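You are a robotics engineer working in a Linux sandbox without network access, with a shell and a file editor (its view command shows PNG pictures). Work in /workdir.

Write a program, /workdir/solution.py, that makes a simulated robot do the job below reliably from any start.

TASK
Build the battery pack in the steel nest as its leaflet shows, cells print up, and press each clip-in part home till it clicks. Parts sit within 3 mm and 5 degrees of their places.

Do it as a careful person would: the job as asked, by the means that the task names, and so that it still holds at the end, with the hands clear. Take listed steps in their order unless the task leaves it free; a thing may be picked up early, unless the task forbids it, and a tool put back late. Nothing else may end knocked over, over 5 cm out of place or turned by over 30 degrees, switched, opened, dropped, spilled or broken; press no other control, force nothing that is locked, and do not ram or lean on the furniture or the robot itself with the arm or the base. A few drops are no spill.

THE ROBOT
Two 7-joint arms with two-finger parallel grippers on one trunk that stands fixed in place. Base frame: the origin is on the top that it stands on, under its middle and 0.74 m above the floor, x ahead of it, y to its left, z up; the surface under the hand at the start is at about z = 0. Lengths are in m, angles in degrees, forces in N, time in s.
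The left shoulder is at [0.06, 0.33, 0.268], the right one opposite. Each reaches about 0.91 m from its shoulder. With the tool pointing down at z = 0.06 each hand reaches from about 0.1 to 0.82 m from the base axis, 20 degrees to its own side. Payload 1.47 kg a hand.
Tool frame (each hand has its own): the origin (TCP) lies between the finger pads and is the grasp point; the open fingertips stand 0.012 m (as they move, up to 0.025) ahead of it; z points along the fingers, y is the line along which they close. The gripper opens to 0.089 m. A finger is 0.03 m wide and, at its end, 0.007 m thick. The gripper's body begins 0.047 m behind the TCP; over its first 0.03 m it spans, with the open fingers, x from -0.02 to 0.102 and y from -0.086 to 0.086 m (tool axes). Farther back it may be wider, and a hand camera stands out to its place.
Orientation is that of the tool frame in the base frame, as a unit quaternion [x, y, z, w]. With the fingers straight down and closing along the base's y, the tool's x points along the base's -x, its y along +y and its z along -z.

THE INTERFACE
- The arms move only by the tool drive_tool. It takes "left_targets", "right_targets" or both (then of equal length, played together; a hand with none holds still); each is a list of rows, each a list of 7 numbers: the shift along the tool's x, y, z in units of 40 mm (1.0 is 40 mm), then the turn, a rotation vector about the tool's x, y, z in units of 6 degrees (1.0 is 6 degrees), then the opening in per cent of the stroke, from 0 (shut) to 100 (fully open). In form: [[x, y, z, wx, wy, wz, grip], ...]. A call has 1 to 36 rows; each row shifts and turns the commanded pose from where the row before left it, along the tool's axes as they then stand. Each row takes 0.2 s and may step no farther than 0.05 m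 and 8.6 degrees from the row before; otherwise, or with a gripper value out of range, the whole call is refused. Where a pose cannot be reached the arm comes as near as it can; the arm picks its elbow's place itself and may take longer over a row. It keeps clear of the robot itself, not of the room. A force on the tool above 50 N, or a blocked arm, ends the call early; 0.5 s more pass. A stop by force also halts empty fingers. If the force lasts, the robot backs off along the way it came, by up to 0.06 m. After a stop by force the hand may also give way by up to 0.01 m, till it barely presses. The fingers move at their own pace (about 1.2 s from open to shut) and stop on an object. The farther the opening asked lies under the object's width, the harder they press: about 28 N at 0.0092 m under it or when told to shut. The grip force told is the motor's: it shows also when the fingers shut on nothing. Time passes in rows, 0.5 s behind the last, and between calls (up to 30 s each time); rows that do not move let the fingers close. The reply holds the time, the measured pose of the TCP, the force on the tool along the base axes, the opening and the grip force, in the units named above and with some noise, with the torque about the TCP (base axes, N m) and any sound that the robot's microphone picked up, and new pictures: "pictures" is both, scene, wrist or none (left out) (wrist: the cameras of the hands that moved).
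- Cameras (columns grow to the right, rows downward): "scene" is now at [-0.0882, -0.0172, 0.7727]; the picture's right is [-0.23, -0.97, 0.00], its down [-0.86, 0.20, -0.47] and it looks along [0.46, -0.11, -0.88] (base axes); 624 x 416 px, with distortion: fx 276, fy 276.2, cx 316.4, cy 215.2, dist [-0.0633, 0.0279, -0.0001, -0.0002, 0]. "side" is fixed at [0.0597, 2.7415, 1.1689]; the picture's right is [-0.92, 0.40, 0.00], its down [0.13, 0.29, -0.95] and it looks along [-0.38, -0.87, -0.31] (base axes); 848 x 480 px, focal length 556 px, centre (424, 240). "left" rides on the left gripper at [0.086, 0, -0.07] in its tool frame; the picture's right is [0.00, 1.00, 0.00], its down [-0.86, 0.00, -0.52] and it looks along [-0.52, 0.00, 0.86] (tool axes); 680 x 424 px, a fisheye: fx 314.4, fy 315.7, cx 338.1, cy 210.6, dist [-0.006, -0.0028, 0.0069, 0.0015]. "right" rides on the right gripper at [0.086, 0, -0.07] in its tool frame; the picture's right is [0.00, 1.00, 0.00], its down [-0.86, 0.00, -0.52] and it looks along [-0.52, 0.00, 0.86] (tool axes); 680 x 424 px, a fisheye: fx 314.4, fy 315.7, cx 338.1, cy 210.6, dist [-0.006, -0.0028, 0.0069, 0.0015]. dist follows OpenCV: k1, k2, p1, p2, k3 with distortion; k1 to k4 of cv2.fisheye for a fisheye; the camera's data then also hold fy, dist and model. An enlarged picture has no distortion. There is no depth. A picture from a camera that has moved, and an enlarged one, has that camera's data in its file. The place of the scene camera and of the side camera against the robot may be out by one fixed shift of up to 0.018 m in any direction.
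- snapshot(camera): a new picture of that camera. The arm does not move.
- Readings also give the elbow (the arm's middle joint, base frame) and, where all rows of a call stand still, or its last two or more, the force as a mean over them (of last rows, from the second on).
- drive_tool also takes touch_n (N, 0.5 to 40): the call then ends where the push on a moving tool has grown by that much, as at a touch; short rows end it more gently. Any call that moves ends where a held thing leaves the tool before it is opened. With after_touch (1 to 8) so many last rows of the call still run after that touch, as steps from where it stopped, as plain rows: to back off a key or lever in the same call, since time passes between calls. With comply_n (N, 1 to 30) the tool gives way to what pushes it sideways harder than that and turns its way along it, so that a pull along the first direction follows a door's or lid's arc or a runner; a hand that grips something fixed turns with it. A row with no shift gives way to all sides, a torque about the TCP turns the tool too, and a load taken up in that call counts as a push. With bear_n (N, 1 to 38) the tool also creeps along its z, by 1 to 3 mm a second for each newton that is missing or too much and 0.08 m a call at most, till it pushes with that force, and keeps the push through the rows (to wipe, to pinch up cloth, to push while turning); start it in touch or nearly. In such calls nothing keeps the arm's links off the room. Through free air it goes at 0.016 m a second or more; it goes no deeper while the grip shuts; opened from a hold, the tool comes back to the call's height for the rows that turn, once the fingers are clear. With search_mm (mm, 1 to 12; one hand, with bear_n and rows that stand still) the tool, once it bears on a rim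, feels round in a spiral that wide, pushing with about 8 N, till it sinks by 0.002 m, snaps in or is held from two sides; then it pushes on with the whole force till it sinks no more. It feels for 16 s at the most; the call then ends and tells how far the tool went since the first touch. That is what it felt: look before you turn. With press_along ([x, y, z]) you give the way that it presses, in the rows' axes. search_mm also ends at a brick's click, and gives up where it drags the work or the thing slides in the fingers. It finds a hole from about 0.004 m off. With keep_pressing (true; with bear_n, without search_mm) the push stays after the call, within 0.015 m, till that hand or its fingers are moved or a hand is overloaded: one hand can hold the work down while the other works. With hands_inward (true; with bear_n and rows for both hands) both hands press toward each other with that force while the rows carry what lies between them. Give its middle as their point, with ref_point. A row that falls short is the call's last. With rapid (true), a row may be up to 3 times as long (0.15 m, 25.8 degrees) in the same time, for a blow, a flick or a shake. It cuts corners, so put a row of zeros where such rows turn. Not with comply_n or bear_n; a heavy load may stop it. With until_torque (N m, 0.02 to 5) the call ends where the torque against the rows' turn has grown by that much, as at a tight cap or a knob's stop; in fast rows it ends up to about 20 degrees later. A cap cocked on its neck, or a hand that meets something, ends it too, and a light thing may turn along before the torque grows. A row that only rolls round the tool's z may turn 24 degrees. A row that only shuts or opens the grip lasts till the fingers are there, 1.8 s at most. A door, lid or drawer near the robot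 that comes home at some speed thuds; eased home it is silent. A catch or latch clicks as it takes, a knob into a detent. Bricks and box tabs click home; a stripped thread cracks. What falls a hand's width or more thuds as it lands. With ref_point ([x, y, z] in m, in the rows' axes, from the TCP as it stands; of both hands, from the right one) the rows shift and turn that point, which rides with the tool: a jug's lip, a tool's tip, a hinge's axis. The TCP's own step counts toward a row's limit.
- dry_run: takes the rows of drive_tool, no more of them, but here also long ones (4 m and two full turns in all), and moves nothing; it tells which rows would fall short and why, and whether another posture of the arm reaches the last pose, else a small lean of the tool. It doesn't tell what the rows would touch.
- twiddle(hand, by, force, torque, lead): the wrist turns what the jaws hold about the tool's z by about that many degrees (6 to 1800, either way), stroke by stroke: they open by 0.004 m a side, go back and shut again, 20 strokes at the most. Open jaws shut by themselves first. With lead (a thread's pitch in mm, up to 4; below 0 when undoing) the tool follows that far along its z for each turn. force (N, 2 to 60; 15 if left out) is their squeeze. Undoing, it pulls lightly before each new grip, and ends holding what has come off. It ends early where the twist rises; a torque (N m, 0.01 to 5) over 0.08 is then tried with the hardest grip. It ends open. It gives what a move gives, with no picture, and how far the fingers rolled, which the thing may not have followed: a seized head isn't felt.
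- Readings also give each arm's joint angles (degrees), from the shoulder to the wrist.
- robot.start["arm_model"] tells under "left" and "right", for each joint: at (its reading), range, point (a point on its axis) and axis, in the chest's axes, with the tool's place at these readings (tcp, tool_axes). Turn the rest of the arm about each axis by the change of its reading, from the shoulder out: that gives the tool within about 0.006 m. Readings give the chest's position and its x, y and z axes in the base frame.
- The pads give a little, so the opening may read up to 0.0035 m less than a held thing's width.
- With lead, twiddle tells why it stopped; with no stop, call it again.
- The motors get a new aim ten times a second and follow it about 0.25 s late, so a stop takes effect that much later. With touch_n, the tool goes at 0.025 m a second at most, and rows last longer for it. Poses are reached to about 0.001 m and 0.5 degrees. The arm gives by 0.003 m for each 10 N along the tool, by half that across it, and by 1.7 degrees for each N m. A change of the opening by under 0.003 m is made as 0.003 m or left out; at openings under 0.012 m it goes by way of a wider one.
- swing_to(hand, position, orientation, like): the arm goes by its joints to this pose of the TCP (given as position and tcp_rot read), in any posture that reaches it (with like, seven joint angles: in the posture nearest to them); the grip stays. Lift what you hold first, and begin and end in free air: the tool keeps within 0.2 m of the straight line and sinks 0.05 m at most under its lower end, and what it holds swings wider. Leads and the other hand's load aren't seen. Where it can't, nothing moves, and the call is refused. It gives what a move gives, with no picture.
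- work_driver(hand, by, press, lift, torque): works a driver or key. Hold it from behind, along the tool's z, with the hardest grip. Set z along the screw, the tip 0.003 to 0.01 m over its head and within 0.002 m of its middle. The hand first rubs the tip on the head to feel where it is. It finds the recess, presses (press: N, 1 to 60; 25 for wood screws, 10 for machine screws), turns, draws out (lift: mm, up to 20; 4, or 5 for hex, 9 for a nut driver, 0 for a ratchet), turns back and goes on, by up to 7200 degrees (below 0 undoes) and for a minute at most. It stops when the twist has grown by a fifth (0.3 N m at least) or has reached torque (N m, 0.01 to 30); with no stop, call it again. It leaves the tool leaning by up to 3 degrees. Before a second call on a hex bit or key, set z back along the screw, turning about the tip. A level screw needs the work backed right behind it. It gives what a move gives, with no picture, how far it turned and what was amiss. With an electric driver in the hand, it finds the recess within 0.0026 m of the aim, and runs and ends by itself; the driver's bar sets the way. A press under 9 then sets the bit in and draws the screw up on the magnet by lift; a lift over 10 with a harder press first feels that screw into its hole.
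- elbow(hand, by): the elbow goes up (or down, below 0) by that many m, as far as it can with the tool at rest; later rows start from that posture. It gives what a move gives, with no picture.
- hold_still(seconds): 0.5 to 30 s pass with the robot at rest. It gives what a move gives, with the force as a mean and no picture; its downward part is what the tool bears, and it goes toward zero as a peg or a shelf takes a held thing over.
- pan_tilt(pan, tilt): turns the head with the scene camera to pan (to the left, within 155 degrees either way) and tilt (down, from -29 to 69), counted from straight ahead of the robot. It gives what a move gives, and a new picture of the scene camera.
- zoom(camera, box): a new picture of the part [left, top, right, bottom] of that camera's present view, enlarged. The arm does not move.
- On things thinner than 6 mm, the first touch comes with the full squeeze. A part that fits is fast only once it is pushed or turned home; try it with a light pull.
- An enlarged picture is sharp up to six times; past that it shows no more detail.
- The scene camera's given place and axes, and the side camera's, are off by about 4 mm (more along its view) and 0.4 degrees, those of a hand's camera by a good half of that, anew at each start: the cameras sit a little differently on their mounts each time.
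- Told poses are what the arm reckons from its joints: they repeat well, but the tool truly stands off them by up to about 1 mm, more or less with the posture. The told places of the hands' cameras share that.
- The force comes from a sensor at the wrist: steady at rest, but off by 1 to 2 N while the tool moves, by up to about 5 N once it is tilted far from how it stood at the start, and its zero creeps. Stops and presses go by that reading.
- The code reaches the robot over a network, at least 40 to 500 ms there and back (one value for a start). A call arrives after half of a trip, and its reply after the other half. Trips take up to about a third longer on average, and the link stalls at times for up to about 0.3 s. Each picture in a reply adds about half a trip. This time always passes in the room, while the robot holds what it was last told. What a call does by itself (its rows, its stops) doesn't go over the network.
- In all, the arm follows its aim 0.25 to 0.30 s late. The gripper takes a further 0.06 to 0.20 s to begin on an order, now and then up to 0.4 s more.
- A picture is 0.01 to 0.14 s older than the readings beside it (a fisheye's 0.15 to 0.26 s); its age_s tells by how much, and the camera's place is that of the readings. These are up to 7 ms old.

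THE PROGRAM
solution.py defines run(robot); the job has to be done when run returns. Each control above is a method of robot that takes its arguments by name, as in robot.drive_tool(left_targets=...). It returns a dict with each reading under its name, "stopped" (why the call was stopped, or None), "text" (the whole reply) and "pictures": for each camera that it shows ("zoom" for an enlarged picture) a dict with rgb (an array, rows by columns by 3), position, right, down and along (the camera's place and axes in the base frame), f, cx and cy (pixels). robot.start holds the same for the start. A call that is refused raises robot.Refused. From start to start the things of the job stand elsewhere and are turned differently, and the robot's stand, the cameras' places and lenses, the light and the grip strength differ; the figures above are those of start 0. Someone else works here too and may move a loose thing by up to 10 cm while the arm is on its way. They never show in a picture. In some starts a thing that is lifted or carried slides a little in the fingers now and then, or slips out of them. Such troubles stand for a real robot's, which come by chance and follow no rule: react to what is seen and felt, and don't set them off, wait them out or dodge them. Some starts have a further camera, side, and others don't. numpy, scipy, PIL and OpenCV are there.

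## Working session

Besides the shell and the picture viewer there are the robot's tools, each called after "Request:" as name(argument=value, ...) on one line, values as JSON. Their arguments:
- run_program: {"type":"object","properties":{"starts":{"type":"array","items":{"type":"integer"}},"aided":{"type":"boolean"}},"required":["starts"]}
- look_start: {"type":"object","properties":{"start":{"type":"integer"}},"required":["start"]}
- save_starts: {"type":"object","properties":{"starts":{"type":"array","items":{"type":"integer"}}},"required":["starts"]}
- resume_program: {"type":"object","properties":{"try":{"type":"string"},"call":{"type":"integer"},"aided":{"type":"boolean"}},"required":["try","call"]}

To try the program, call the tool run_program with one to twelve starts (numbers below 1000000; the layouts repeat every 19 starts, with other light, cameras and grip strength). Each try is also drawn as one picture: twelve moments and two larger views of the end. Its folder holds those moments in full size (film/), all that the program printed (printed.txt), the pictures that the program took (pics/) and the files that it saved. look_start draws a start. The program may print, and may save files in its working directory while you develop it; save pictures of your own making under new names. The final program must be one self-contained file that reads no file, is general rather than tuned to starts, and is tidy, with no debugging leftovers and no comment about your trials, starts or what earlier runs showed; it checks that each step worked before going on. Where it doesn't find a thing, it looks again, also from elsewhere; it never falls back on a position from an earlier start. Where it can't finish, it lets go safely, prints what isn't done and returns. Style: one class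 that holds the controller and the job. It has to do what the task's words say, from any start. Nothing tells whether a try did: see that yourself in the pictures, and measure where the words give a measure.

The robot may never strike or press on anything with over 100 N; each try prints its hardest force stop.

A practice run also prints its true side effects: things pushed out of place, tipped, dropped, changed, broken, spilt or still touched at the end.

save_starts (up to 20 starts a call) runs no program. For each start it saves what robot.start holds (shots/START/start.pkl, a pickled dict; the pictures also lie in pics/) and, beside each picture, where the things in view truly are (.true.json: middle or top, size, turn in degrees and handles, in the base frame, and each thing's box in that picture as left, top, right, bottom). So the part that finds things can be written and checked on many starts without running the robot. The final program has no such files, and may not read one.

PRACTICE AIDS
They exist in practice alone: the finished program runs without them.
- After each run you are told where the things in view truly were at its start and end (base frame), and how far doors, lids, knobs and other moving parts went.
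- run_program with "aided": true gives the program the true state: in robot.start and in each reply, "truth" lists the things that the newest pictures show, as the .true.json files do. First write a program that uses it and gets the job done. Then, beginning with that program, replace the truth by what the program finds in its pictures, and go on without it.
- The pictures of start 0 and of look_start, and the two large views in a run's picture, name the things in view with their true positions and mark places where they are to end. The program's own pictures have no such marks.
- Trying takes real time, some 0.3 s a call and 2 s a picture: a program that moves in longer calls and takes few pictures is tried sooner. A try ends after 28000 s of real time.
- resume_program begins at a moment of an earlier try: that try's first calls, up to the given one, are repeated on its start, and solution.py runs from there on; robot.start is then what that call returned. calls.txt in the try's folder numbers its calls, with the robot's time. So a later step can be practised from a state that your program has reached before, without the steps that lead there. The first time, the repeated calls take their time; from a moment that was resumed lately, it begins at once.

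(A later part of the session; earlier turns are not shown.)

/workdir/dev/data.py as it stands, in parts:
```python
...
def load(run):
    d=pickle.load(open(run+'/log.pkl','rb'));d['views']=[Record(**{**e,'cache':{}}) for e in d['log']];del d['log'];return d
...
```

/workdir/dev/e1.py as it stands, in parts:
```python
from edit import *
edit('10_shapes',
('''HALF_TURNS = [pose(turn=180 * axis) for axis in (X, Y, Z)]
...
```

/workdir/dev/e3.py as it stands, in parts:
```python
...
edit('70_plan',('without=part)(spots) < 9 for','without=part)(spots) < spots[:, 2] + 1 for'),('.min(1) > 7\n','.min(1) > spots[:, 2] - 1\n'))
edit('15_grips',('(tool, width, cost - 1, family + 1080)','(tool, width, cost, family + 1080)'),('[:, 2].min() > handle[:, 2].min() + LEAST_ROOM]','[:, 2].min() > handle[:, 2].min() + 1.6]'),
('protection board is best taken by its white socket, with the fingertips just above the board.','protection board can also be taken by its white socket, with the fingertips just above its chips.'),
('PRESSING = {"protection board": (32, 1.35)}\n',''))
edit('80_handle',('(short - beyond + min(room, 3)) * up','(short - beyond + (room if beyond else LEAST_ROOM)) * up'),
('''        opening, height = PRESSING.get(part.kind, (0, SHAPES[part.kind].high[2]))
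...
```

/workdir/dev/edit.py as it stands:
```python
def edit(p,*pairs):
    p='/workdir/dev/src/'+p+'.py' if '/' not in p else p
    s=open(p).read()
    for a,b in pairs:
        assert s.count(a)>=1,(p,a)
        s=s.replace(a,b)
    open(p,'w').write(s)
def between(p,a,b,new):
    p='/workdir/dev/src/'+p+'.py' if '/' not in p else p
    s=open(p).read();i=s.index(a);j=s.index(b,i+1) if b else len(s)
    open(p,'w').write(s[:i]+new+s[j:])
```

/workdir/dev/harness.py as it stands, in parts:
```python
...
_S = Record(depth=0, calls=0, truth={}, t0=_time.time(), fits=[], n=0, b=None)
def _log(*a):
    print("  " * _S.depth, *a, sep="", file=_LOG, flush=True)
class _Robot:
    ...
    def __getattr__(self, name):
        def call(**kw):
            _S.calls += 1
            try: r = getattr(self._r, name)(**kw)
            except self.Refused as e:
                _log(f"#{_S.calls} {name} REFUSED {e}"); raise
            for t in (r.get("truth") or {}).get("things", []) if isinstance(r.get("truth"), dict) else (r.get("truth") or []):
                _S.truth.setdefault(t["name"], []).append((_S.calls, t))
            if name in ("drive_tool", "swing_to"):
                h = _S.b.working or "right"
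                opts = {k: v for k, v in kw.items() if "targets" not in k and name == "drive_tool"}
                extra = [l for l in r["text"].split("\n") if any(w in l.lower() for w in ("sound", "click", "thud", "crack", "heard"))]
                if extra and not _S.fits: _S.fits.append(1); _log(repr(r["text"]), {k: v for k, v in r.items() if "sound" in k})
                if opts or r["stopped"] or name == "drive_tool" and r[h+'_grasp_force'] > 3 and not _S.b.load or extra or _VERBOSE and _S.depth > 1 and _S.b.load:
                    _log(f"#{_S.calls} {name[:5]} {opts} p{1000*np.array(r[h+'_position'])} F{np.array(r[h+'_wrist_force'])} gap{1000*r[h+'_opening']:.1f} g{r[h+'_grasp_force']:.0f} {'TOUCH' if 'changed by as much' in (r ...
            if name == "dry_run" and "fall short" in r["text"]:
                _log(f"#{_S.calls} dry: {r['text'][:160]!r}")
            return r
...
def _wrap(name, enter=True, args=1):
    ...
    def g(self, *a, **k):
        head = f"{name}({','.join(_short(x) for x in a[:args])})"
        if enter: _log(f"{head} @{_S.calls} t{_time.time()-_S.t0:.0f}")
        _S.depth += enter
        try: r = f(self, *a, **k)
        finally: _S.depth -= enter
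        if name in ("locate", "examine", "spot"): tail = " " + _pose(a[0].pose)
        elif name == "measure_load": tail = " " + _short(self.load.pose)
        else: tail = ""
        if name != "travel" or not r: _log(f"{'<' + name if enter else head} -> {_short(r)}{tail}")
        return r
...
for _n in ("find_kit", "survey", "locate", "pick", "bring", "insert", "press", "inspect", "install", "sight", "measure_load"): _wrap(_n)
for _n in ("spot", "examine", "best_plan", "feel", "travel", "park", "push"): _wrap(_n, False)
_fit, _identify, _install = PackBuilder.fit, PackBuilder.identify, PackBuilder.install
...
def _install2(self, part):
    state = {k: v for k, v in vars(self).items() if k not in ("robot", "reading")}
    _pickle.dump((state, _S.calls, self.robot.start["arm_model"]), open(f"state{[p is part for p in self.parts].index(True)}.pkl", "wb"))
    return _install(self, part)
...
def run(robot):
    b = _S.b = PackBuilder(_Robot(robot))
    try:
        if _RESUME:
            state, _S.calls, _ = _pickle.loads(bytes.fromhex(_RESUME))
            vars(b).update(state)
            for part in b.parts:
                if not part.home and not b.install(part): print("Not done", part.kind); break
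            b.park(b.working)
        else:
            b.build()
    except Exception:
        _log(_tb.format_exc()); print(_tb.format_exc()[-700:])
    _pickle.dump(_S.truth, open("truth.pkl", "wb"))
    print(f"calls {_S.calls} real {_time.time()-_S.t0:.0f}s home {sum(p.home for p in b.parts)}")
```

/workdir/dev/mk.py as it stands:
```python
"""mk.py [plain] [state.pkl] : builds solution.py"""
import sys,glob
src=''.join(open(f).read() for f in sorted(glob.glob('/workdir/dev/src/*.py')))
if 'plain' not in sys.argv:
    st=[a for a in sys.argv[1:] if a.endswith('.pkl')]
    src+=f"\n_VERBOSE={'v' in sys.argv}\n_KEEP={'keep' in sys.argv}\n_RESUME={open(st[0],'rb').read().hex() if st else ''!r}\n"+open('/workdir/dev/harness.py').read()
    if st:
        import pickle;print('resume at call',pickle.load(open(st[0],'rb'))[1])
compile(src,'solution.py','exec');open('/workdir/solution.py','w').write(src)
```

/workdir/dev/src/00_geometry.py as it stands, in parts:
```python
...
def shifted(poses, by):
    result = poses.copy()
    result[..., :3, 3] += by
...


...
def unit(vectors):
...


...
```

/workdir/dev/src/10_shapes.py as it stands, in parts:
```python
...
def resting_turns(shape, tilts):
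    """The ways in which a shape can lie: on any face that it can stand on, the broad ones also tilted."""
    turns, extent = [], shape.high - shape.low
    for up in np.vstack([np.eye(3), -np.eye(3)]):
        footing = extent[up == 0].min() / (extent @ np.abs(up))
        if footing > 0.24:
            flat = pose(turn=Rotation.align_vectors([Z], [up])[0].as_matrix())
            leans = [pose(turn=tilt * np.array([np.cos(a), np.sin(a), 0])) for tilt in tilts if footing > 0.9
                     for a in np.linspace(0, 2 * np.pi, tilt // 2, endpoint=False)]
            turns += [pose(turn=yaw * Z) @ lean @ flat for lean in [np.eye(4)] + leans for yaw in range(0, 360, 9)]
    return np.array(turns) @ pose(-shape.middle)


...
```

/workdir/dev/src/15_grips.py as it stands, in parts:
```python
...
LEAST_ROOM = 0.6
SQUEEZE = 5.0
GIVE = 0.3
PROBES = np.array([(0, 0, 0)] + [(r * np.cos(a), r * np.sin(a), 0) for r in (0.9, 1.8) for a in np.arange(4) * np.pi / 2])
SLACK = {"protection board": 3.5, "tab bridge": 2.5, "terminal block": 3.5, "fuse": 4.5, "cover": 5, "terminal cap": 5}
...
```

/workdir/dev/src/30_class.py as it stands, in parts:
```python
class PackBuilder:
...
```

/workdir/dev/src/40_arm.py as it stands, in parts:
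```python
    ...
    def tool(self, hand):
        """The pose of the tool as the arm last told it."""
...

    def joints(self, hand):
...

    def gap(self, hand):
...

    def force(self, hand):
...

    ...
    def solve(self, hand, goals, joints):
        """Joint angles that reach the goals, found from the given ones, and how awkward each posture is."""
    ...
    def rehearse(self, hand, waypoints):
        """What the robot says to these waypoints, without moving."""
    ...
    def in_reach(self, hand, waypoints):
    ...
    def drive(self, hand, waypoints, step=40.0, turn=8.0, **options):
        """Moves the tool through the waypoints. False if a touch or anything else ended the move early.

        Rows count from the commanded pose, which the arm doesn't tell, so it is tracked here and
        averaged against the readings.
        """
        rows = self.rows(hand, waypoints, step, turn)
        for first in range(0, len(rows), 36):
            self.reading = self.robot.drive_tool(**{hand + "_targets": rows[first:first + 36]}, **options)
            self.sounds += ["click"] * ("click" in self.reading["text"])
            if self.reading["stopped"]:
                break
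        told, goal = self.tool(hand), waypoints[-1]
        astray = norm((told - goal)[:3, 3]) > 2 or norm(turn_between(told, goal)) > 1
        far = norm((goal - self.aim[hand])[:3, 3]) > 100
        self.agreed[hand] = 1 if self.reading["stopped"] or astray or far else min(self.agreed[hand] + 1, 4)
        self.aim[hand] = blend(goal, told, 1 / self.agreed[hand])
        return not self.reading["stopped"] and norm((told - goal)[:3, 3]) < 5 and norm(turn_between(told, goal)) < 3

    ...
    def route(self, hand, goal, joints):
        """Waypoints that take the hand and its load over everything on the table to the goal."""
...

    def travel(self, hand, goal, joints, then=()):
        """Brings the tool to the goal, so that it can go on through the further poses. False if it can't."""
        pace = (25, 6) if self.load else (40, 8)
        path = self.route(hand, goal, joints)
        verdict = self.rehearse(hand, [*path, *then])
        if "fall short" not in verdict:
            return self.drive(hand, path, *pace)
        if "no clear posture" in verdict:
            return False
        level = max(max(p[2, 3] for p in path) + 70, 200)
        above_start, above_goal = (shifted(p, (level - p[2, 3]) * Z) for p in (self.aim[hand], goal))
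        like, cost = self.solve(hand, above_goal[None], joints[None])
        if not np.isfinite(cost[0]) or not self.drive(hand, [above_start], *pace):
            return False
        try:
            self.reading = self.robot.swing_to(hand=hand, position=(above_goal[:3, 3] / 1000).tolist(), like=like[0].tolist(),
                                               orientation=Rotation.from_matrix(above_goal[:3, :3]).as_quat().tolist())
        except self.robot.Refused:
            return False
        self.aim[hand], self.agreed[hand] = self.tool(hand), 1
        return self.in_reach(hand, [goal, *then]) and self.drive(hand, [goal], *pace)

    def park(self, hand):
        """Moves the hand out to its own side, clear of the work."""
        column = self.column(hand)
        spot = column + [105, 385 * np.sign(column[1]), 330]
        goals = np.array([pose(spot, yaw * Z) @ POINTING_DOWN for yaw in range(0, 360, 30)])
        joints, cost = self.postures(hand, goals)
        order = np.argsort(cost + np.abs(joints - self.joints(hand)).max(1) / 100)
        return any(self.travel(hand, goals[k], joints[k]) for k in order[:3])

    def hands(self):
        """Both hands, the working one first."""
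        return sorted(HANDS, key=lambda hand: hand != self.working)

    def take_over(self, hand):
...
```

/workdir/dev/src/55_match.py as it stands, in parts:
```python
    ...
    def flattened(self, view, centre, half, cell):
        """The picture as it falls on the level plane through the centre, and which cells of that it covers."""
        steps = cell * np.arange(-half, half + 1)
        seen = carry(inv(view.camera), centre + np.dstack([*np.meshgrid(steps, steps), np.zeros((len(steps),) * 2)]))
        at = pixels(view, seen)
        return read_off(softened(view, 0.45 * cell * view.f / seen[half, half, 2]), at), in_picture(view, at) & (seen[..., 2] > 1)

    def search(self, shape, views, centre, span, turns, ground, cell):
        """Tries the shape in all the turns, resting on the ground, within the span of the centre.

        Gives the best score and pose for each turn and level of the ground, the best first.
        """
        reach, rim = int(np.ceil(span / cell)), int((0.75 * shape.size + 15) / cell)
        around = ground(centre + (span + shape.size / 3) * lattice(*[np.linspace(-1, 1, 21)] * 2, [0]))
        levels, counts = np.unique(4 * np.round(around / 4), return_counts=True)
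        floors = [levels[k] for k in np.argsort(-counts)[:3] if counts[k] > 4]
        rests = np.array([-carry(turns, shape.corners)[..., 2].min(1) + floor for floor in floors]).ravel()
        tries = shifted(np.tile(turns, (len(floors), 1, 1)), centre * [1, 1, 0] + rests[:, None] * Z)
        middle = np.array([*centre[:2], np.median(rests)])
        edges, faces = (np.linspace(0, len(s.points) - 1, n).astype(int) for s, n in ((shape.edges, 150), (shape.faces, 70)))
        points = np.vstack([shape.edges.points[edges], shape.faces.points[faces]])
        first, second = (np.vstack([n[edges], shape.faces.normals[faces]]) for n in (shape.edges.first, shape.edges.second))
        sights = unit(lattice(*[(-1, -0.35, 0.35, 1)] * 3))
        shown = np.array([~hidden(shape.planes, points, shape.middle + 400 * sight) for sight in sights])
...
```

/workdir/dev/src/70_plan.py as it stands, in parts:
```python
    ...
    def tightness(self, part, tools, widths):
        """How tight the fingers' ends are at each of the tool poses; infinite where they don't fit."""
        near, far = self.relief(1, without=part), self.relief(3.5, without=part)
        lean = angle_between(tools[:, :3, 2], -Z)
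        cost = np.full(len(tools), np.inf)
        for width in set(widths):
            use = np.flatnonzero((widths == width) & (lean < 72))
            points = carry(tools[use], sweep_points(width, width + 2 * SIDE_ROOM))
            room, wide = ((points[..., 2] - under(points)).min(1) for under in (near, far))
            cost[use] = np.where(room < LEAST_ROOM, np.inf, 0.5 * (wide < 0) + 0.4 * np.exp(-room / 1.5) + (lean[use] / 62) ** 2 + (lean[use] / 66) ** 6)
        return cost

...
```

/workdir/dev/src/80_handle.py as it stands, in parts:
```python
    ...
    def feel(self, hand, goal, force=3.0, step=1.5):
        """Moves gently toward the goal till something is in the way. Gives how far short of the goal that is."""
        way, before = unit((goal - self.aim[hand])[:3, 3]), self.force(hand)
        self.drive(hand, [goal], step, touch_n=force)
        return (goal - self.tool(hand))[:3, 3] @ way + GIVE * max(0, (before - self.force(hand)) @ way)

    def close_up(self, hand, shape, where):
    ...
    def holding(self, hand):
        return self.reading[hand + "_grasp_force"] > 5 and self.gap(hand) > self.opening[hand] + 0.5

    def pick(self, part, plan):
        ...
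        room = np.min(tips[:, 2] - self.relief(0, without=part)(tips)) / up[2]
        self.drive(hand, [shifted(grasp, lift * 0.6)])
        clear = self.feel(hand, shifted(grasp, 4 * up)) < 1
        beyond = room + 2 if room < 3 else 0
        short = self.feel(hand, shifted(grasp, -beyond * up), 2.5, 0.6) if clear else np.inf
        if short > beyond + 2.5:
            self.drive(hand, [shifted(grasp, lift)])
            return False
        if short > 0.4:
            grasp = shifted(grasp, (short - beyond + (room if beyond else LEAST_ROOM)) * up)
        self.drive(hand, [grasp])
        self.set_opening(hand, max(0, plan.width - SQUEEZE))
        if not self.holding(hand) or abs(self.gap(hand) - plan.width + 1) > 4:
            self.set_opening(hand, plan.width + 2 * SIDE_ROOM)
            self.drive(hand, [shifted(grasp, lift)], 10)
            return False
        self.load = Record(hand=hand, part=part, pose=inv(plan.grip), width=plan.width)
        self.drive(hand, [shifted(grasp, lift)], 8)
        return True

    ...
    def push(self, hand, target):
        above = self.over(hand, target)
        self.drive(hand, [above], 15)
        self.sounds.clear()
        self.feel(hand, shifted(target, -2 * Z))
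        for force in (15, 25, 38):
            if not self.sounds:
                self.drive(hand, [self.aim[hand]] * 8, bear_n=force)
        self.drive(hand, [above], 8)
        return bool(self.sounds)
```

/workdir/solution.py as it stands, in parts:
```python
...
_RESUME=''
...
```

```bash
cd /workdir/runs; cut -c1-230 013_start21/log.txt | sed -n '1,400p' | grep -v "^ *<locate\|examine(" | head -c 15000; echo; grep -v "^  File\|^    " 013_start19/log.txt | head -20; grep File 013_start19/log.txt
```

```text
find_kit() @0 t0
  park(left) -> True
  fit calibrate o001 e0.76 c0.98 ev0.56 st1 [ 402.1 -229.4  278.8]r[  0. 180.   0.] d[0. 0. 0.]
  fit find_kit o002 e0.87 c0.85 ev1.03 st1 [270.  -80.3   6.1]r[  0.   0. -90.] d[-1.  -0.3 -1.9]
  fit find_kit o003 e0.84 c1.00 ev1.40 st2 [-0.7 -0.2 -1.4]r[ 0.  -0.   0.1] d[-0.2  0.7 -1.4]
<find_kit -> True
survey([chassis,protection board,cell,spacer pad,cell,tab bridge,terminal block,fuse,cover,terminal cap]) @20 t33
  spot(protection board) -> True [160.6 178.    6. ]r[ 0.6 -0.9 -0.1]
  spot(cell) -> False [  83.7 -158.2    1.5]r[ -3.    5.1 174.5]
  spot(spacer pad) -> True [  0.9 182.7   4.2]r[-137.4  115.4    2.8]
  spot(cell) -> True [158.5  29.7   2.4]r[ 3.1 -1.3  0.5]
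  spot(fuse) -> True [ 27.8 -75.5   3.6]r[-52.9  69.7  62.7]
  spot(cover) -> True [-184.1  182.3    2.5]r[ 2.5  1.  -0.4]
  spot(terminal cap) -> True [250.4 169.9   1. ]r[-0.8 -0.5 -0.3]
  spot(chassis) -> True [-270.4  -31.     2.5]r[  -0.5   -0.2 -151.5]
  spot(terminal block) -> True [242.5 225.    7.1]r[ 51.4  78.3 -50.3]
  spot(tab bridge) -> True [256.4 -24.4  13. ]r[ 9.7 83.   3.1]
<survey -> [cell]
locate(cell) @44 t102
  identify o004 e0.90 c0.92 ev0.94 st1 [  83.4 -158.8   -7.2]r[  0.6  -0.5 174.7] mk1.0
install(chassis) @53 t141
  locate(chassis) @53 t141
    #54 dry: "right hand would fall short: row 4, 5, 6, 7, 8, 9, 10, 11, 12 (row 4: the arm would meet the robot's body; short by 0.035 m and 9.0 degrees; another posture of "
    #56 swing {} p[  38.4 -105.7  258.6] F[ 0.  -0.3  0. ] gap89.0 g0 stopped (right hand): the arm was blocked (arm near the robot's body); the commanded pose is now the measured one 
    identify o005 e0.79 c0.90 ev1.64 st2 [-271.3  -30.4    0.1]r[  -0.     0.  -151.4] mk-0.0
  best_plan(chassis) -> right final=True cost0.9 w53.9 lean0/0 tip[0.  0.  2.8]
  pick(chassis) @64 t160
    fit pick o006 e0.76 c0.94 ev1.40 st1 [-272.1  -30.8    0.7]r[   0.1   -0.  -151.4] d[-0.3  0.8  0.7]
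    #71 drive {'touch_n': 3.0} p[238.4 193.   34.7] F[ 0.1 -0.6  0. ] gap60.8 g0  
    feel(right) -> -0.32
    #72 drive {'touch_n': 2.5} p[238.2 192.3  30.9] F[ 0.2 -0.3 -0.2] gap60.8 g0  
    feel(right) -> -0.18
    #74 drive {} p[238.2 192.8  30.1] F[ 0.1 -0.6  0.1] gap54.1 g16  
  <pick -> True
  measure_load() @75 t188
    fit tried o007 e0.78 c0.93 ev1.41 st1 [-272.2  -31.1   44.6]r[   0.     0.1 -151.3] d[ 0.1 -0.3  0.8]
  <measure_load -> True [ 0.3  0.  23. ]r[  0.1 179.9  -0.1]
  bring(.) @77 t191
    sight(right) @77 t191
      fit sight o008 e0.75 c1.00 ev0.45 st0 [ 0.8  0.3 15.2]r[ 0.  -0.   0.1] d[ 0.3 -0.8  0.2]
    <sight -> [270.1 -80.4  21.7]r[ -0.   -0.  -89.9]
    measure_load() @82 t208
      fit tried o009 e0.77 c1.00 ev1.38 st0 [-0.6 -0.9 30. ]r[ 0.   0.4 -0.1] d[-0.1  0.3  0.2]
    <measure_load -> True [ 0.6 -0.  22.8]r[  0.1 180.   -0.1]
    insert(right) @84 t211
      #87 drive {'touch_n': 4.0} p[269.9 -81.1  45.3] F[-0.4 -0.1  0.5] gap54.1 g16 TOUCH 
      feel(right) -> 2.69
    <insert -> True
  <bring -> True
  inspect(chassis) @89 t223
    fit inspect o010 e0.74 c0.99 ev0.99 st1 [0. 0. 0.]r[ 0. -0. -0.] d[ 0. -0.  0.]
    fit inspect o011 e0.83 c0.98 ev1.80 st0 [-0.1  0.  15.4]r[ 0.2  0.2 -0.2] d[0.  0.1 0.4]
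  <inspect -> [-0.1  0.   0.4]r[ 0.2  0.2 -0.2]
<install -> True
install(protection board) @98 t238
  locate(protection board) @98 t238
    identify o012 e0.90 c0.82 ev2.37 st10 [160.2 177.    8.6]r[-0.  -0.1  0. ] mk-0.0
  best_plan(protection board) -> right final=True cost1.8 w40.8 lean0/0 tip[-2.   0.  -2.1]
  pick(protection board) @106 t258
    fit pick o013 e0.94 c0.85 ev2.46 st4 [160.  177.1   8.6]r[-0.  -0.2 -0.1] d[0.1 0.2 1.9]
    #113 drive {'touch_n': 3.0} p[ 447.  -237.1   39.6] F[-0.1 -0.7  0.1] gap47.7 g0  
    feel(right) -> -0.23
    #114 drive {'touch_n': 2.5} p[ 446.6 -237.    35. ] F[ 0.1 -0.6  0. ] gap47.7 g0  
    feel(right) -> -0.86
    #116 drive {} p[ 446.7 -237.1   35.1] F[-0.1 -0.4  0.1] gap40.6 g17  
  <pick -> True
  measure_load() @117 t282
    fit tried o014 e0.91 c0.77 ev2.07 st1 [159.9 176.6  39.5]r[-0.1 -0.2  0.1] d[ 0.  -0.3  1. ]
  <measure_load -> True [ 2.3 -0.  19.7]r[179.9  -0.1  -0.1]
  bring(.) @119 t284
    sight(right) @119 t284
      fit sight o015 e0.85 c0.99 ev1.01 st0 [-0.3  0.1 16.2]r[ 0.1  0.2 -0.1] d[0.1 0.3 0.8]
    <sight -> [269.9 -79.3  22.8]r[  0.2   0.  -90. ]
    measure_load() @123 t294
      fit tried o016 e0.89 c0.72 ev1.99 st0 [47.8 -0.1 58.5]r[0.3 0.5 0. ] d[ 0. -0.  0.]
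    <measure_load -> True [ 2.3 -0.  19.7]r[179.9  -0.1  -0.2]
    insert(right) @125 t298
      #128 drive {'touch_n': 4.0} p[ 270.4 -125.    55.2] F[-0.1 -0.7  0.8] gap40.6 g16 TOUCH 
      feel(right) -> 3.43
    <insert -> True
  <bring -> True
  inspect(protection board) @130 t316
    fit inspect o017 e0.89 c0.98 ev0.80 st1 [0. 0. 0.]r[ 0. -0. -0.] d[ 0. -0.  0.]
    fit inspect o018 e0.86 c0.87 ev2.11 st1 [47.8  0.6 27.7]r[ 0.1  0.1 -0.2] d[0.7 0.2 1.3]
  <inspect -> [-0.2  0.7  1.3]r[-0.1 -0.1 -0.1]
  press(protection board) @139 t330
    #140 drive {} p[213.8 -51.1 151.7] F[-0.2 -0.3  0.1] gap0.0 g21  
    sight(right) @140 t332
      #142 drive {} p[ 214.4 -118.7  104.2] F[-0.2 -0.7  0. ] gap0.0 g21  
      fit sight o019 e0.78 c0.85 ev1.33 st1 [-0.5  0.4 15.8]r[0.1 0.1 0.2] d[0.4 0.4 0.4]
    <sight -> [270.2 -79.1  22.4]r[  0.2  -0.  -89.7]
    #145 drive {} p[ 269.8 -117.9   85.1] F[ 0.1 -0.6  0. ] gap0.0 g20  
    #146 drive {'touch_n': 3.0} p[ 270.2 -117.9   69.6] F[ 0.  -0.4  0.8] gap0.0 g22 TOUCH 
    feel(right) -> 5.03
    #147 drive {'bear_n': 15} p[ 270.6 -117.    68.9] F[-4.6 -3.3 15.8] gap0.0 g22  
    #148 drive {'bear_n': 25} p[ 270.7 -116.6   68.5] F[-8.2 -7.3 26.9] gap0.0 g22  
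    "clock: 285.8\nleft_position: [0.1644, 0.7151, 0.3301]\nleft_tcp_rot: [0.866, -0.5, 0.0, 0.001]\nleft_wrist_force: [0.0, -0.6, 0.1]\nleft_mean force: [-0.02, -0.61, 0.06]\nleft_torque: [0.09, 0.0, 0.01]\nleft_opening: 0.089\nl
    #149 drive {'bear_n': 38} p[ 270.8 -117.2   67.6] F[-11.6 -10.6  38.2] gap0.0 g22  ['heard: snap']
    #150 drive {} p[ 269.2 -119.2   69.8] F[ 0.  -0.5  0. ] gap0.0 g20  
    push(right) -> False
  <press -> False
  inspect(protection board) @150 t369
    fit inspect o020 e0.87 c0.98 ev0.79 st1 [0. 0. 0.]r[ 0. -0. -0.] d[ 0. -0.  0.]
    fit inspect o021 e0.86 c0.87 ev2.12 st0 [48.2  0.3 26.5]r[ 0.1  0.  -0.4] d[ 0.4 -0.2  0.1]
  <inspect -> [0.2 0.4 0.1]r[-0.1 -0.2 -0.2]
<install -> True
install(cell) @159 t383
  locate(cell) @159 t383
    identify o022 e0.90 c0.92 ev0.94 st5 [  83.6 -158.7   -7.4]r[  0.4  -0.1 174.7] mk1.0
  best_plan(cell) -> right final=True cost2.1 w35.9 lean10/10 tip[1.  0.  4.3]
  pick(cell) @167 t398
    fit pick o023 e0.90 c0.90 ev0.78 st2 [  83.8 -159.1   -6.6]r[  0.3   0.  174.6] d[-0.3 -0.2  1.4]
    #174 drive {'touch_n': 3.0} p[ 111.8 -158.    30.3] F[-0.2 -0.1  0. ] gap42.2 g0  
    feel(right) -> -0.97
    #175 drive {'touch_n': 2.5} p[ 111.6 -158.    26.1] F[-0.2 -0.7  0.3] gap42.2 g0 TOUCH 
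    feel(right) -> 3.42
    #177 drive {} p[ 111.2 -159.    28.9] F[ 0.2 -0.4 -0.2] gap35.8 g16  
  <pick -> True
  measure_load() @178 t419
    fit tried o024 e0.87 c0.75 ev0.71 st3 [  83.7 -159.2   23.3]r[  0.4   0.1 174.9] d[-0.   0.2 -1.8]
  <measure_load -> True [ 0.3 -0.  29.5]r[-179.2    0.    15.6]
  bring(.) @180 t422
    sight(right) @180 t422
      fit sight o025 e0.83 c0.90 ev1.79 st1 [-0.2  0.8 16.4]r[ 0.1  0.2 -0. ] d[0.8 0.2 0.9]
    <sight -> [270.6 -79.4  22.9]r[  0.2   0.  -89.9]
    measure_load() @184 t437
      fit tried o026 e0.87 c0.76 ev0.73 st0 [-27.4   1.   55.6]r[-0.1 -0.   0.1] d[-0. -0.  0.]
    <measure_load -> True [ 0.3 -0.  29.5]r[-179.3    0.1   15.5]
    insert(right) @186 t441
      #189 drive {'touch_n': 4.0} p[270.3 -56.2  60.4] F[ 0.3 -0.2  0.1] gap35.8 g16 TOUCH 
      feel(right) -> 2.24
    <insert -> True
  <bring -> True
  inspect(cell) @191 t457
    fit inspect o027 e0.88 c0.98 ev0.82 st1 [-0.  0.  0.]r[0. 0. 0.] d[0. 0. 0.]
    fit inspect o028 e0.90 c0.90 ev0.63 st0 [-28.2  -0.1  23.7]r[-0.1 -0.3 -0.1] d[-0.1  0.2  0.4]
  <inspect -> [-0.2 -0.1  0.4]r[-0.3 -0.5  0.1]
<install -> True
install(spacer pad) @200 t468
  locate(spacer pad) @200 t468
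    identify o029 e0.85 c0.99 ev0.58 st1 [  1.1 182.4   4.5]r[115.6 137.7   0.2] mk-0.0
  best_plan(spacer pad) -> right final=True cost2.1 w36.0 lean0/0 tip[0.  0.  1.5]
  pick(spacer pad) @208 t483
    fit pick o030 e0.96 c1.00 ev0.58 st2 [  1.2 182.5   0.6]r[ 0.3 -0.2 99.9] d[ 0.1 -0.1  0.6]
    #216 drive {'touch_n': 3.0} p[452.2 -80.2  36.3] F[-0.2 -0.3  0. ] gap43.2 g0  
    feel(right) -> 0.30
    #217 drive {'touch_n': 2.5} p[451.9 -80.6  31.7] F[-0.1 -0.4  0.1] gap43.2 g0 TOUCH 
    feel(right) -> 3.90
    #219 drive {} p[452.5 -80.4  34.3] F[-0.1 -0.1  0.8] gap32.6 g4  
  <pick -> False
  locate(spacer pad) @221 t517
    identify o031 e0.92 c0.99 ev0.59 st7 [  1.1 182.4   0.8]r[  0.2  -0.1 -80.1] mk-0.0
  best_plan(spacer pad) -> right final=True cost4.9 w36.0 lean0/0 tip[0.  0.  1.5]
  pick(spacer pad) @230 t533
    fit pick o032 e0.94 c0.99 ev0.56 st0 [  1.1 182.1   0.4]r[ -0.1  -0.1 -80.1] d[-0.3  0.1  0.4]
    #237 drive {'touch_n': 3.0} p[451.9 -80.1  35.6] F[ 0.  -0.4 -0.2] gap42.9 g0  
    feel(right) -> -0.16
    #238 drive {'touch_n': 2.5} p[451.9 -80.3  31.7] F[ 0.  -0.3  0. ] gap42.9 g0 TOUCH 
    feel(right) -> 4.17
    #240 drive {} p[451.9 -80.   34.2] F[ 0.1 -0.3  0.6] gap32.3 g4  
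  <pick -> False
  locate(spacer pad) @242 t557
    identify o033 e0.93 c0.99 ev0.60 st8 [  0.6 181.8   0.9]r[  0.1   0.1 100. ] mk-0.0
  best_plan(spacer pad) -> right final=True cost5.1 w36.0 lean0/0 tip[0.  0.  1.5]
  pick(spacer pad) @251 t571
    fit pick o034 e0.95 c1.00 ev0.58 st2 [  0.6 182.6   0.7]r[  0.3  -0.3 100.1] d[ 0.8 -0.   0.7]
    #258 drive {'touch_n': 3.0} p[452.6 -80.2  36.3] F[-0.2 -0.4 -0.3] gap43.5 g0  
    feel(right) -> 0.18
    #259 drive {'touch_n': 2.5} p[452.2 -80.7  31.6] F[ 0.1 -0.1  0.4] gap43.5 g0 TOUCH 
    feel(right) -> 3.89
    #261 drive {} p[453.3 -79.6  34.3] F[ 0.1 -0.5  0.7] gap32.6 g4  
  <pick -> False
  locate(spacer pad) @263 t597
    identify o035 e0.92 c1.00 ev0.62 st8 [  0.2 182.7   0.5]r[  0.3   0.2 -79.9] mk-0.0
  best_plan(spacer pad) -> right final=True cost7.0 w36.0 lean10/10 tip[-1.7  0.   3.9]
  pick(spacer pad) @272 t614
    fit pick o036 e0.94 c0.99 ev0.59 st1 [  0.3 182.    0.6]r[ -0.1  -0.1 -79.9] d[-0.7 -0.1  0.6]
    #279 drive {'touch_n': 3.0} p[449.7 -79.8  37.7] F[ 0.  -0.5 -0.2] gap43.5 g0  
    feel(right) -> -0.31
    #280 drive {'touch_n': 2.5} p[449.9 -79.6  33.7] F[-0.1 -0.2  0.3] gap43.5 g0 TOUCH 
    feel(right) -> 3.84
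  <pick -> False
  locate(spacer pad) @284 t638
    identify o037 e0.90 c0.99 ev0.63 st8 [  0.2 182.4   0.9]r[ -0.1   0.  100.2] mk-0.0
  best_plan(spacer pad) -> right final=True cost8.1 w36.0 lean0/0 tip[0.  0.  1.5]
  pick(spacer pad) @293 t651
    fit pick o038 e0.95 c1.00 ev0.58 st1 [  0.4 182.8   0.6]r[  0.3  -0.2 100.1] d[ 0.5 -0.1  0.6]
    #300 drive {'touch_n': 3.0} p[452.9 -80.3  36.2] F[ 0.2 -0.6  0. ] gap42.9 g0  
    feel(right) -> 0.24
    #301 drive {'touch_n': 2.5} p[453.  -80.2  31.6] F[-0.2 -0.4  0.4] gap42.9 g0 TOUCH 
    feel(right) -> 3.98
  <pick -> False
  locate(spacer pad) @305 t677
    identify o039 e0.33 c0.52 ev0.02 st2 [-23.1 172.7   8. ]r[-24.3  -3.9 112.5] mk-0.0
    identify o040 e0.37 c0.41 ev0.07 st8 [-26.9 180.    5.5]r[-10.9 -13.1  99.4] mk-0.0
    spot(spacer pad) -> False None
    survey([spacer pad]) @322 t703
      spot(spacer pad) -> False None
    <survey -> [spacer pad]
    survey([spacer pad]) @346 t731
      spot(spacer pad) -> False None
    <survey -> [spacer pad]
    survey([spacer pad]) @370 t760
      spot(spacer pad) -> False None
    <survey -> [spacer pad]
    survey([spacer pad]) @394 t787
      spot(spacer pad) -> False None
    <survey -> [spacer pad]
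    survey([spacer pad]) @418 t820
      spot(spacer pad) -> False None
    <survey -> [spacer pad]
<install -> False
park(right) -> True

find_kit() @0 t0
  park(left) -> True
  fit calibrate o001 e0.75 c1.00 ev0.53 st3 [ 414.2 -403.7  305.6]r[ -0.2 180.   -0. ] d[0. 0. 0.]
  fit find_kit o002 e0.87 c0.84 ev1.09 st1 [270.1 -79.6   6.5]r[ -0.    0.  -89.7] d[-1.   2.7 -1.5]
  fit find_kit o003 e0.86 c1.00 ev1.46 st2 [ 0.1 -0.1 -1. ]r[0.  0.  0.1] d[-0.1 -0.1 -1. ]
<find_kit -> True
survey([chassis,protection board,cell,spacer pad,cell,tab bridge,terminal block,fuse,cover,terminal cap]) @20 t34
  spot(protection board) -> True [160.6 176.5   6.6]r[ 1.6  1.7 -0.3]
Traceback (most recent call last):
ValueError: cannot convert float NaN to integer

  File "solution.py", line 1549, in run
  File "solution.py", line 1423, in build
  File "solution.py", line 1492, in g
  File "solution.py", line 1030, in survey
  File "solution.py", line 1492, in g
  File "solution.py", line 991, in spot
  File "solution.py", line 983, in leads
  File "solution.py", line 919, in search
  File "solution.py", line 896, in flattened
  File "solution.py", line 433, in softened
```

```bash
cd /workdir/dev; grep -o "heard.*" ../runs/013_start21/log.txt | head -2 | cut -c1-300; cat > e4.py <<'EOF'
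from edit import *
edit('10_shapes',('if footing > 0.24:','if footing > 0.1:'))
edit('55_match',('floors = [levels[k] for k in np.argsort(-counts)[:3] if counts[k] > 4]','floors = [levels[k] for k in np.argsort(-counts) if counts[k] > 4 and levels[k] < 70][:3] or [0]'),
('view.f / seen[half, half, 2]), at)','view.f / max(seen[half, half, 2], 50)), at)'))
edit('70_plan',('0.4 * np.exp(-room / 1.5)','0.15 * np.exp(-room / 1.5)'))
edit('15_grips',('GIVE = 0.3\n','RECOIL = 1.0\n'))
edit('40_arm',('''            self.sounds += ["click"] * ("click" in self.reading["text"])
''','''            self.sounds += [sound for sound in ("snap", "click") if sound in self.reading["text"].partition("heard:")[2]]
'''))
between('40_arm','    def travel(','    def park(','''    def travel(self, hand, goal, joints, then=()):
        """Brings the tool to the goal, so that it can go on through the further poses. False if it can't.

        If the arm can't take the direct route, it goes out into the open and turns or swings round there.
        """
        pace = (25, 6) if self.load else (40, 8)
        path = self.route(hand, goal, joints)
        verdict = self.rehearse(hand, [*path, *then])
        if "fall short" not in verdict:
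            return self.drive(hand, path, *pace)
        level = max(max(p[2, 3] for p in path) + 50, 200)
        leaving, arriving = (self.way_out(hand, p, level) for p in (self.aim[hand], goal))
        like, cost = self.solve(hand, arriving[-1][None], joints[None])
        if "no clear posture" in verdict or not np.isfinite(cost[0]):
            return False
        leaving = next((way for way in (leaving, leaving[:1]) if self.in_reach(hand, way)), None)
        if leaving is None or not self.drive(hand, leaving, *pace):
            return False
        path = [*self.route(hand, arriving[-1], like[0]), arriving[0], goal]
        if self.in_reach(hand, [*path, *then]):
            return self.drive(hand, path, *pace)
        try:
            self.reading = self.robot.swing_to(hand=hand, position=(arriving[-1][:3, 3] / 1000).tolist(), like=like[0].tolist(),
                                               orientation=Rotation.from_matrix(goal[:3, :3]).as_quat().tolist())
        except self.robot.Refused:
            return False
        self.aim[hand], self.agreed[hand] = self.tool(hand), 1
        return not self.reading["stopped"] and self.in_reach(hand, [*path[-2:], *then]) and self.drive(hand, path[-2:], *pace)

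    def way_out(self, hand, tool, level):
        """From a pose: up to the level, and then away from the robot's body."""
        above = shifted(tool, (level - tool[2, 3]) * Z)
        return [above, shifted(above, max(0, 340 - above[0, 3]) * X)]

''')
edit('40_arm',('def way_out(self, hand, tool, level)','def way_out(self, tool, level)'),('self.way_out(hand, p, level)','self.way_out(p, level)'))
edit('80_handle',('''        way, before = unit((goal - self.aim[hand])[:3, 3]), self.force(hand)
        self.drive(hand, [goal], step, touch_n=force)
        return (goal - self.tool(hand))[:3, 3] @ way + GIVE * max(0, (before - self.force(hand)) @ way)
''','''        way = unit((goal - self.aim[hand])[:3, 3])
        self.drive(hand, [goal], step, touch_n=force)
        return max(0, (goal - self.tool(hand))[:3, 3] @ way - RECOIL) if self.reading["stopped"] else 0
'''),
('_grasp_force"] > 5 and','_grasp_force"] > 2 and'),('abs(self.gap(hand) - plan.width + 1) > 4','self.gap(hand) > plan.width + 3'),
('''        if short > 0.4:
            grasp = shifted(grasp, (short - beyond + (room if beyond else LEAST_ROOM)) * up)
''','''        if self.reading["stopped"]:
            grasp = shifted(grasp, (short - beyond + (room if beyond else LEAST_ROOM)) * up)
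'''),
('''        for force in (15, 25, 38):
            if not self.sounds:
                self.drive(hand, [self.aim[hand]] * 8, bear_n=force)
        self.drive(hand, [above], 8)
''','''        for force in (10, 17, 24, 31, 38):
            if not self.sounds:
                self.drive(hand, [self.aim[hand]] * 5, bear_n=force)
        for _ in range(4):
            if not self.sounds and not self.reading["stopped"] and norm(self.force(hand)) < 46:
                self.drive(hand, [shifted(self.aim[hand], -1.5 * Z)] * 3)
        self.aim[hand] = shifted(self.tool(hand), -0.4 * self.force(hand)[2] * Z)
        self.drive(hand, [above], 8)
'''))
edit('/workdir/dev/harness.py',('''    _pickle.dump((state, _S.calls, self.robot.start["arm_model"]), open''','''    _pickle.dump((state, _S.calls), open'''),
('''    b = _S.b = PackBuilder(_Robot(robot))
''','''    wrapped = _Robot(robot)
    if _RESUME: wrapped.start = _pickle.load(open(_RESUME.rsplit("/", 1)[0] + "/start.pkl", "rb"))
    _pickle.dump(dict(wrapped.start), open("start.pkl", "wb"))
    b = _S.b = PackBuilder(wrapped)
'''),('''            state, _S.calls, _ = _pickle.loads(bytes.fromhex(_RESUME))
            vars(b).update(state)
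''','''            state, _S.calls = _pickle.load(open(_RESUME, "rb"))
            vars(b).update(state); b.reading = robot.start
            for p, q in zip(b.parts, PackBuilder(wrapped).parts): vars(p).update({k: v for k, v in vars(q).items() if k not in vars(p) or k == "seat"})
'''),('''                if extra and not _S.fits: _S.fits.append(1); _log(repr(r["text"]), {k: v for k, v in r.items() if "sound" in k})
''',''),('''name == "drive_tool" and r[h+'_grasp_force'] > 3 and not _S.b.load''','''name == "drive_tool" and _sys._getframe(2).f_code.co_name in ("pick", "push") and _sys._getframe(1).f_code.co_name == "set_opening" or _sys._getframe(2).f_code.co_name == "push" and r[h+'_wrist_force'][2] > 5'''),
('for _n in ("spot", "examine", "best_plan", "feel"','for _n in ("spot", "best_plan", "feel"'),
('''        if name != "travel" or not r: _log''','''        if name in ("sight", "measure_load", "pick", "bring", "insert") and r is not None and r is not False and name != "measure_load": return r
        if name != "travel" or not r: _log'''),
('''        if enter: _log(f"{head} @''','''        if enter and name not in ("sight", "measure_load", "insert"): _log(f"{head} @'''))
edit('/workdir/dev/mk.py',("{open(st[0],'rb').read().hex() if st else ''!r}","{__import__('os').path.abspath(st[0]) if st else ''!r}"))
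EOF
python e4.py; python mk.py keep
```

```text
heard: snap\nstops so far: 1"{}
heard: snap']
```

Request:
run_program(starts=[21,19,23], aided=true)

```text
start 21: the program ran to its end; ended at 2123 s after 1262 calls; force stops 0; side effects: none; picture: runs/014_start21/film.png
truly, at the start (base frame, m): pack chassis middle [0.239, 0.192, 0.023], turned 119.0 degrees; pack cell middle [0.111, -0.16, 0.005], turned 85.0 degrees; spacer pad middle [0.452, -0.081, 0.01], turned 10.0 degrees; pack cell middle [0.299, -0.241, 0.013], turned -90.0 degrees; protection board middle [0.447, -0.24, 0.021], turned -90.0 degrees; tab bridge middle [0.246, -0.348, 0.013], turned -129.0 degrees; terminal block middle [0.48, -0.329, 0.014], turned -4.0 degrees; fuse middle [0.203, -0.11, 0.011], turned 167.0 degrees; pack cover middle [0.451, 0.104, 0.023], turned -90.0 degrees; terminal cap middle [0.44, -0.33, 0.014], turned -90.0 degrees; pack leaflet middle [0.646, -0.163, 0.133], turned -92.0 degrees; pack kit board middle [0.335, -0.08, 0.008], turned -90.0 degrees; new anvil middle [0.365, 0.25, 0.019], turned -90.0 degrees; assembly nest middle [0.27, -0.08, 0.018], turned -90.0 degrees; anvil holder middle [0.365, 0.25, 0.005], turned -90.0 degrees; stop bar middle [0.293, 0.4, 0.096], turned -90.0 degrees
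truly, at the end (base frame, m): pack chassis middle [0.271, -0.079, 0.038], turned -90.0 degrees; pack cell middle [0.271, -0.053, 0.051], turned -90.0 degrees; spacer pad middle [0.271, -0.05, 0.043], turned -90.0 degrees; pack cell middle [0.271, -0.053, 0.036], turned -90.0 degrees; protection board middle [0.271, -0.127, 0.039], turned -90.0 degrees; tab bridge middle [0.271, -0.101, 0.043], turned -90.0 degrees; terminal block middle [0.271, -0.135, 0.053], turned -90.0 degrees; fuse middle [0.271, -0.118, 0.047], turned 90.0 degrees; pack cover middle [0.271, -0.078, 0.047], turned -90.0 degrees; terminal cap middle [0.44, -0.329, 0.014], turned -90.0 degrees; folded work t-shirt middle [0.124, -0.829, 0.029], turned -89.0 degrees; work t-shirt middle [0.134, -0.544, 0.046], its own corners (two of the hem, then the upper outer ends) [[0.092, -0.641, 0.002], [0.11, -0.61, 0.002], [0.174, -0.641, 0.031], [0.16, -0.639, 0.004]], the middle of its top edge [0.156, -0.485, 0.079], 12% lying open; folded work t-shirt middle [0.141, -0.824, 0.009], turned -91.0 degrees; stop bar middle [0.293, 0.4, 0.096], turned -90.0 degrees; upper die shoe middle [0.287, 0.4, 0.073], turned -90.0 degrees; knurled nut middle [0.242, 0.4, 0.055], turned -90.0 degrees
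Not done: cover, terminal cap
calls 1262 real 2674s home 8

start 19: the program ran to its end; ended at 1921 s after 1303 calls; force stops 0; side effects: none; picture: runs/014_start19/film.png
truly, at the start (base frame, m): pack chassis middle [0.26, 0.115, 0.023], turned -90.0 degrees; pack cell middle [0.242, -0.384, 0.009], turned -169.0 degrees; spacer pad middle [0.379, -0.159, 0.01], turned -165.0 degrees; pack cell middle [0.299, -0.241, 0.013], turned -90.0 degrees; protection board middle [0.447, -0.24, 0.021], turned -90.0 degrees; tab bridge middle [0.127, -0.209, 0.005], turned 111.0 degrees; terminal block middle [0.324, -0.327, 0.014], turned 154.0 degrees; fuse middle [0.411, -0.355, 0.011], turned -96.0 degrees; pack cover middle [0.437, 0.092, 0.023], turned 149.0 degrees; terminal cap middle [0.447, -0.315, 0.014], turned 17.0 degrees; pack leaflet middle [0.643, -0.128, 0.133], turned -86.0 degrees; pack kit board middle [0.335, -0.08, 0.008], turned -90.0 degrees; assembly nest middle [0.27, -0.08, 0.018], turned -90.0 degrees; work t-shirt middle [0.134, -0.544, 0.046], its own corners (two of the hem, then the upper outer ends) [[0.092, -0.641, 0.002], [0.11, -0.61, 0.002], [0.173, -0.641, 0.031], [0.16, -0.639, 0.004]], the middle of its top edge [0.156, -0.485, 0.079], 12% lying open; new anvil middle [0.365, 0.25, 0.019], turned -90.0 degrees; anvil holder middle [0.365, 0.25, 0.005], turned -90.0 degrees
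truly, at the end (base frame, m): pack chassis middle [0.271, -0.08, 0.038], turned -90.0 degrees; pack cell middle [0.271, -0.055, 0.051], turned -90.0 degrees; spacer pad middle [0.271, -0.052, 0.043], turned -90.0 degrees; pack cell middle [0.271, -0.055, 0.036], turned -90.0 degrees; protection board middle [0.271, -0.128, 0.039], turned -90.0 degrees; tab bridge middle [0.271, -0.102, 0.043], turned -91.0 degrees; terminal block middle [0.271, -0.136, 0.053], turned -90.0 degrees; fuse middle [0.271, -0.119, 0.047], turned 90.0 degrees; pack cover middle [0.271, -0.08, 0.047], turned -90.0 degrees; terminal cap middle [0.447, -0.315, 0.014], turned 16.0 degrees; folded work t-shirt middle [0.124, -0.829, 0.029], turned -89.0 degrees; work t-shirt middle [0.134, -0.544, 0.046], its own corners (two of the hem, then the upper outer ends) [[0.092, -0.641, 0.002], [0.11, -0.61, 0.002], [0.173, -0.641, 0.031], [0.16, -0.639, 0.004]], the middle of its top edge [0.156, -0.485, 0.079], 12% lying open; folded work t-shirt middle [0.141, -0.824, 0.009], turned -91.0 degrees; stop bar middle [0.293, 0.4, 0.096], turned -90.0 degrees; upper die shoe middle [0.287, 0.4, 0.073], turned -90.0 degrees; knurled nut middle [0.242, 0.4, 0.055], turned -90.0 degrees
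Not done: cover, terminal cap
calls 1303 real 2501s home 8

start 23: the program ran to its end; ended at 1314 s after 803 calls; force stops 0; side effects: none; picture: runs/014_start23/film.png
truly, at the start (base frame, m): pack chassis middle [0.175, 0.112, 0.022], turned -45.0 degrees; pack cell middle [0.159, -0.115, 0.01], turned 160.0 degrees; spacer pad middle [0.448, -0.074, 0.01], turned -79.0 degrees; pack cell middle [0.299, -0.241, 0.013], turned -90.0 degrees; protection board middle [0.447, -0.24, 0.021], turned -90.0 degrees; tab bridge middle [0.224, -0.244, 0.013], turned -141.0 degrees; terminal block middle [0.367, -0.33, 0.025], turned -90.0 degrees; fuse middle [0.496, -0.322, 0.003], turned 86.0 degrees; pack cover middle [0.382, 0.068, 0.023], turned 165.0 degrees; terminal cap middle [0.419, -0.337, 0.014], turned 25.0 degrees; pack kit board middle [0.335, -0.08, 0.008], turned -90.0 degrees; pack leaflet middle [0.628, -0.153, 0.133], turned -89.0 degrees; assembly nest middle [0.27, -0.08, 0.018], turned -90.0 degrees; new anvil middle [0.365, 0.25, 0.019], turned -90.0 degrees; anvil holder middle [0.365, 0.25, 0.005], turned -90.0 degrees; die leaflet middle [0.604, 0.4, 0.133], turned -90.0 degrees
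truly, at the end (base frame, m): pack chassis middle [0.373, -0.085, 0.023], turned -72.0 degrees; pack cell middle [0.366, -0.061, 0.036], turned -71.0 degrees; spacer pad middle [0.365, -0.059, 0.028], turned -72.0 degrees; pack cell middle [0.365, -0.062, 0.021], turned -71.0 degrees; protection board middle [0.389, -0.131, 0.024], turned -72.0 degrees; tab bridge middle [0.38, -0.107, 0.028], turned -71.0 degrees; terminal block middle [0.391, -0.139, 0.038], turned -72.0 degrees; fuse middle [0.496, -0.322, 0.003], turned 86.0 degrees; pack cover middle [0.382, 0.068, 0.023], turned 165.0 degrees; terminal cap middle [0.42, -0.337, 0.014], turned 25.0 degrees; folded work t-shirt middle [0.124, -0.829, 0.029], turned -89.0 degrees; folded work t-shirt middle [0.141, -0.824, 0.009], turned -91.0 degrees; work t-shirt middle [0.127, -0.537, 0.041], its own corners (two of the hem, then the upper outer ends) [[0.093, -0.641, 0.002], [0.11, -0.61, 0.002], [0.172, -0.637, 0.034], [0.159, -0.637, 0.011]], the middle of its top edge [0.151, -0.47, 0.065], 14% lying open; stop bar middle [0.293, 0.4, 0.096], turned -90.0 degrees; upper die shoe middle [0.287, 0.4, 0.073], turned -90.0 degrees; burnt anvil middle [0.385, 0.52, 0.014], turned -90.0 degrees
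Not done: terminal block, fuse, cover, terminal cap
calls 803 real 2288s home 6
```

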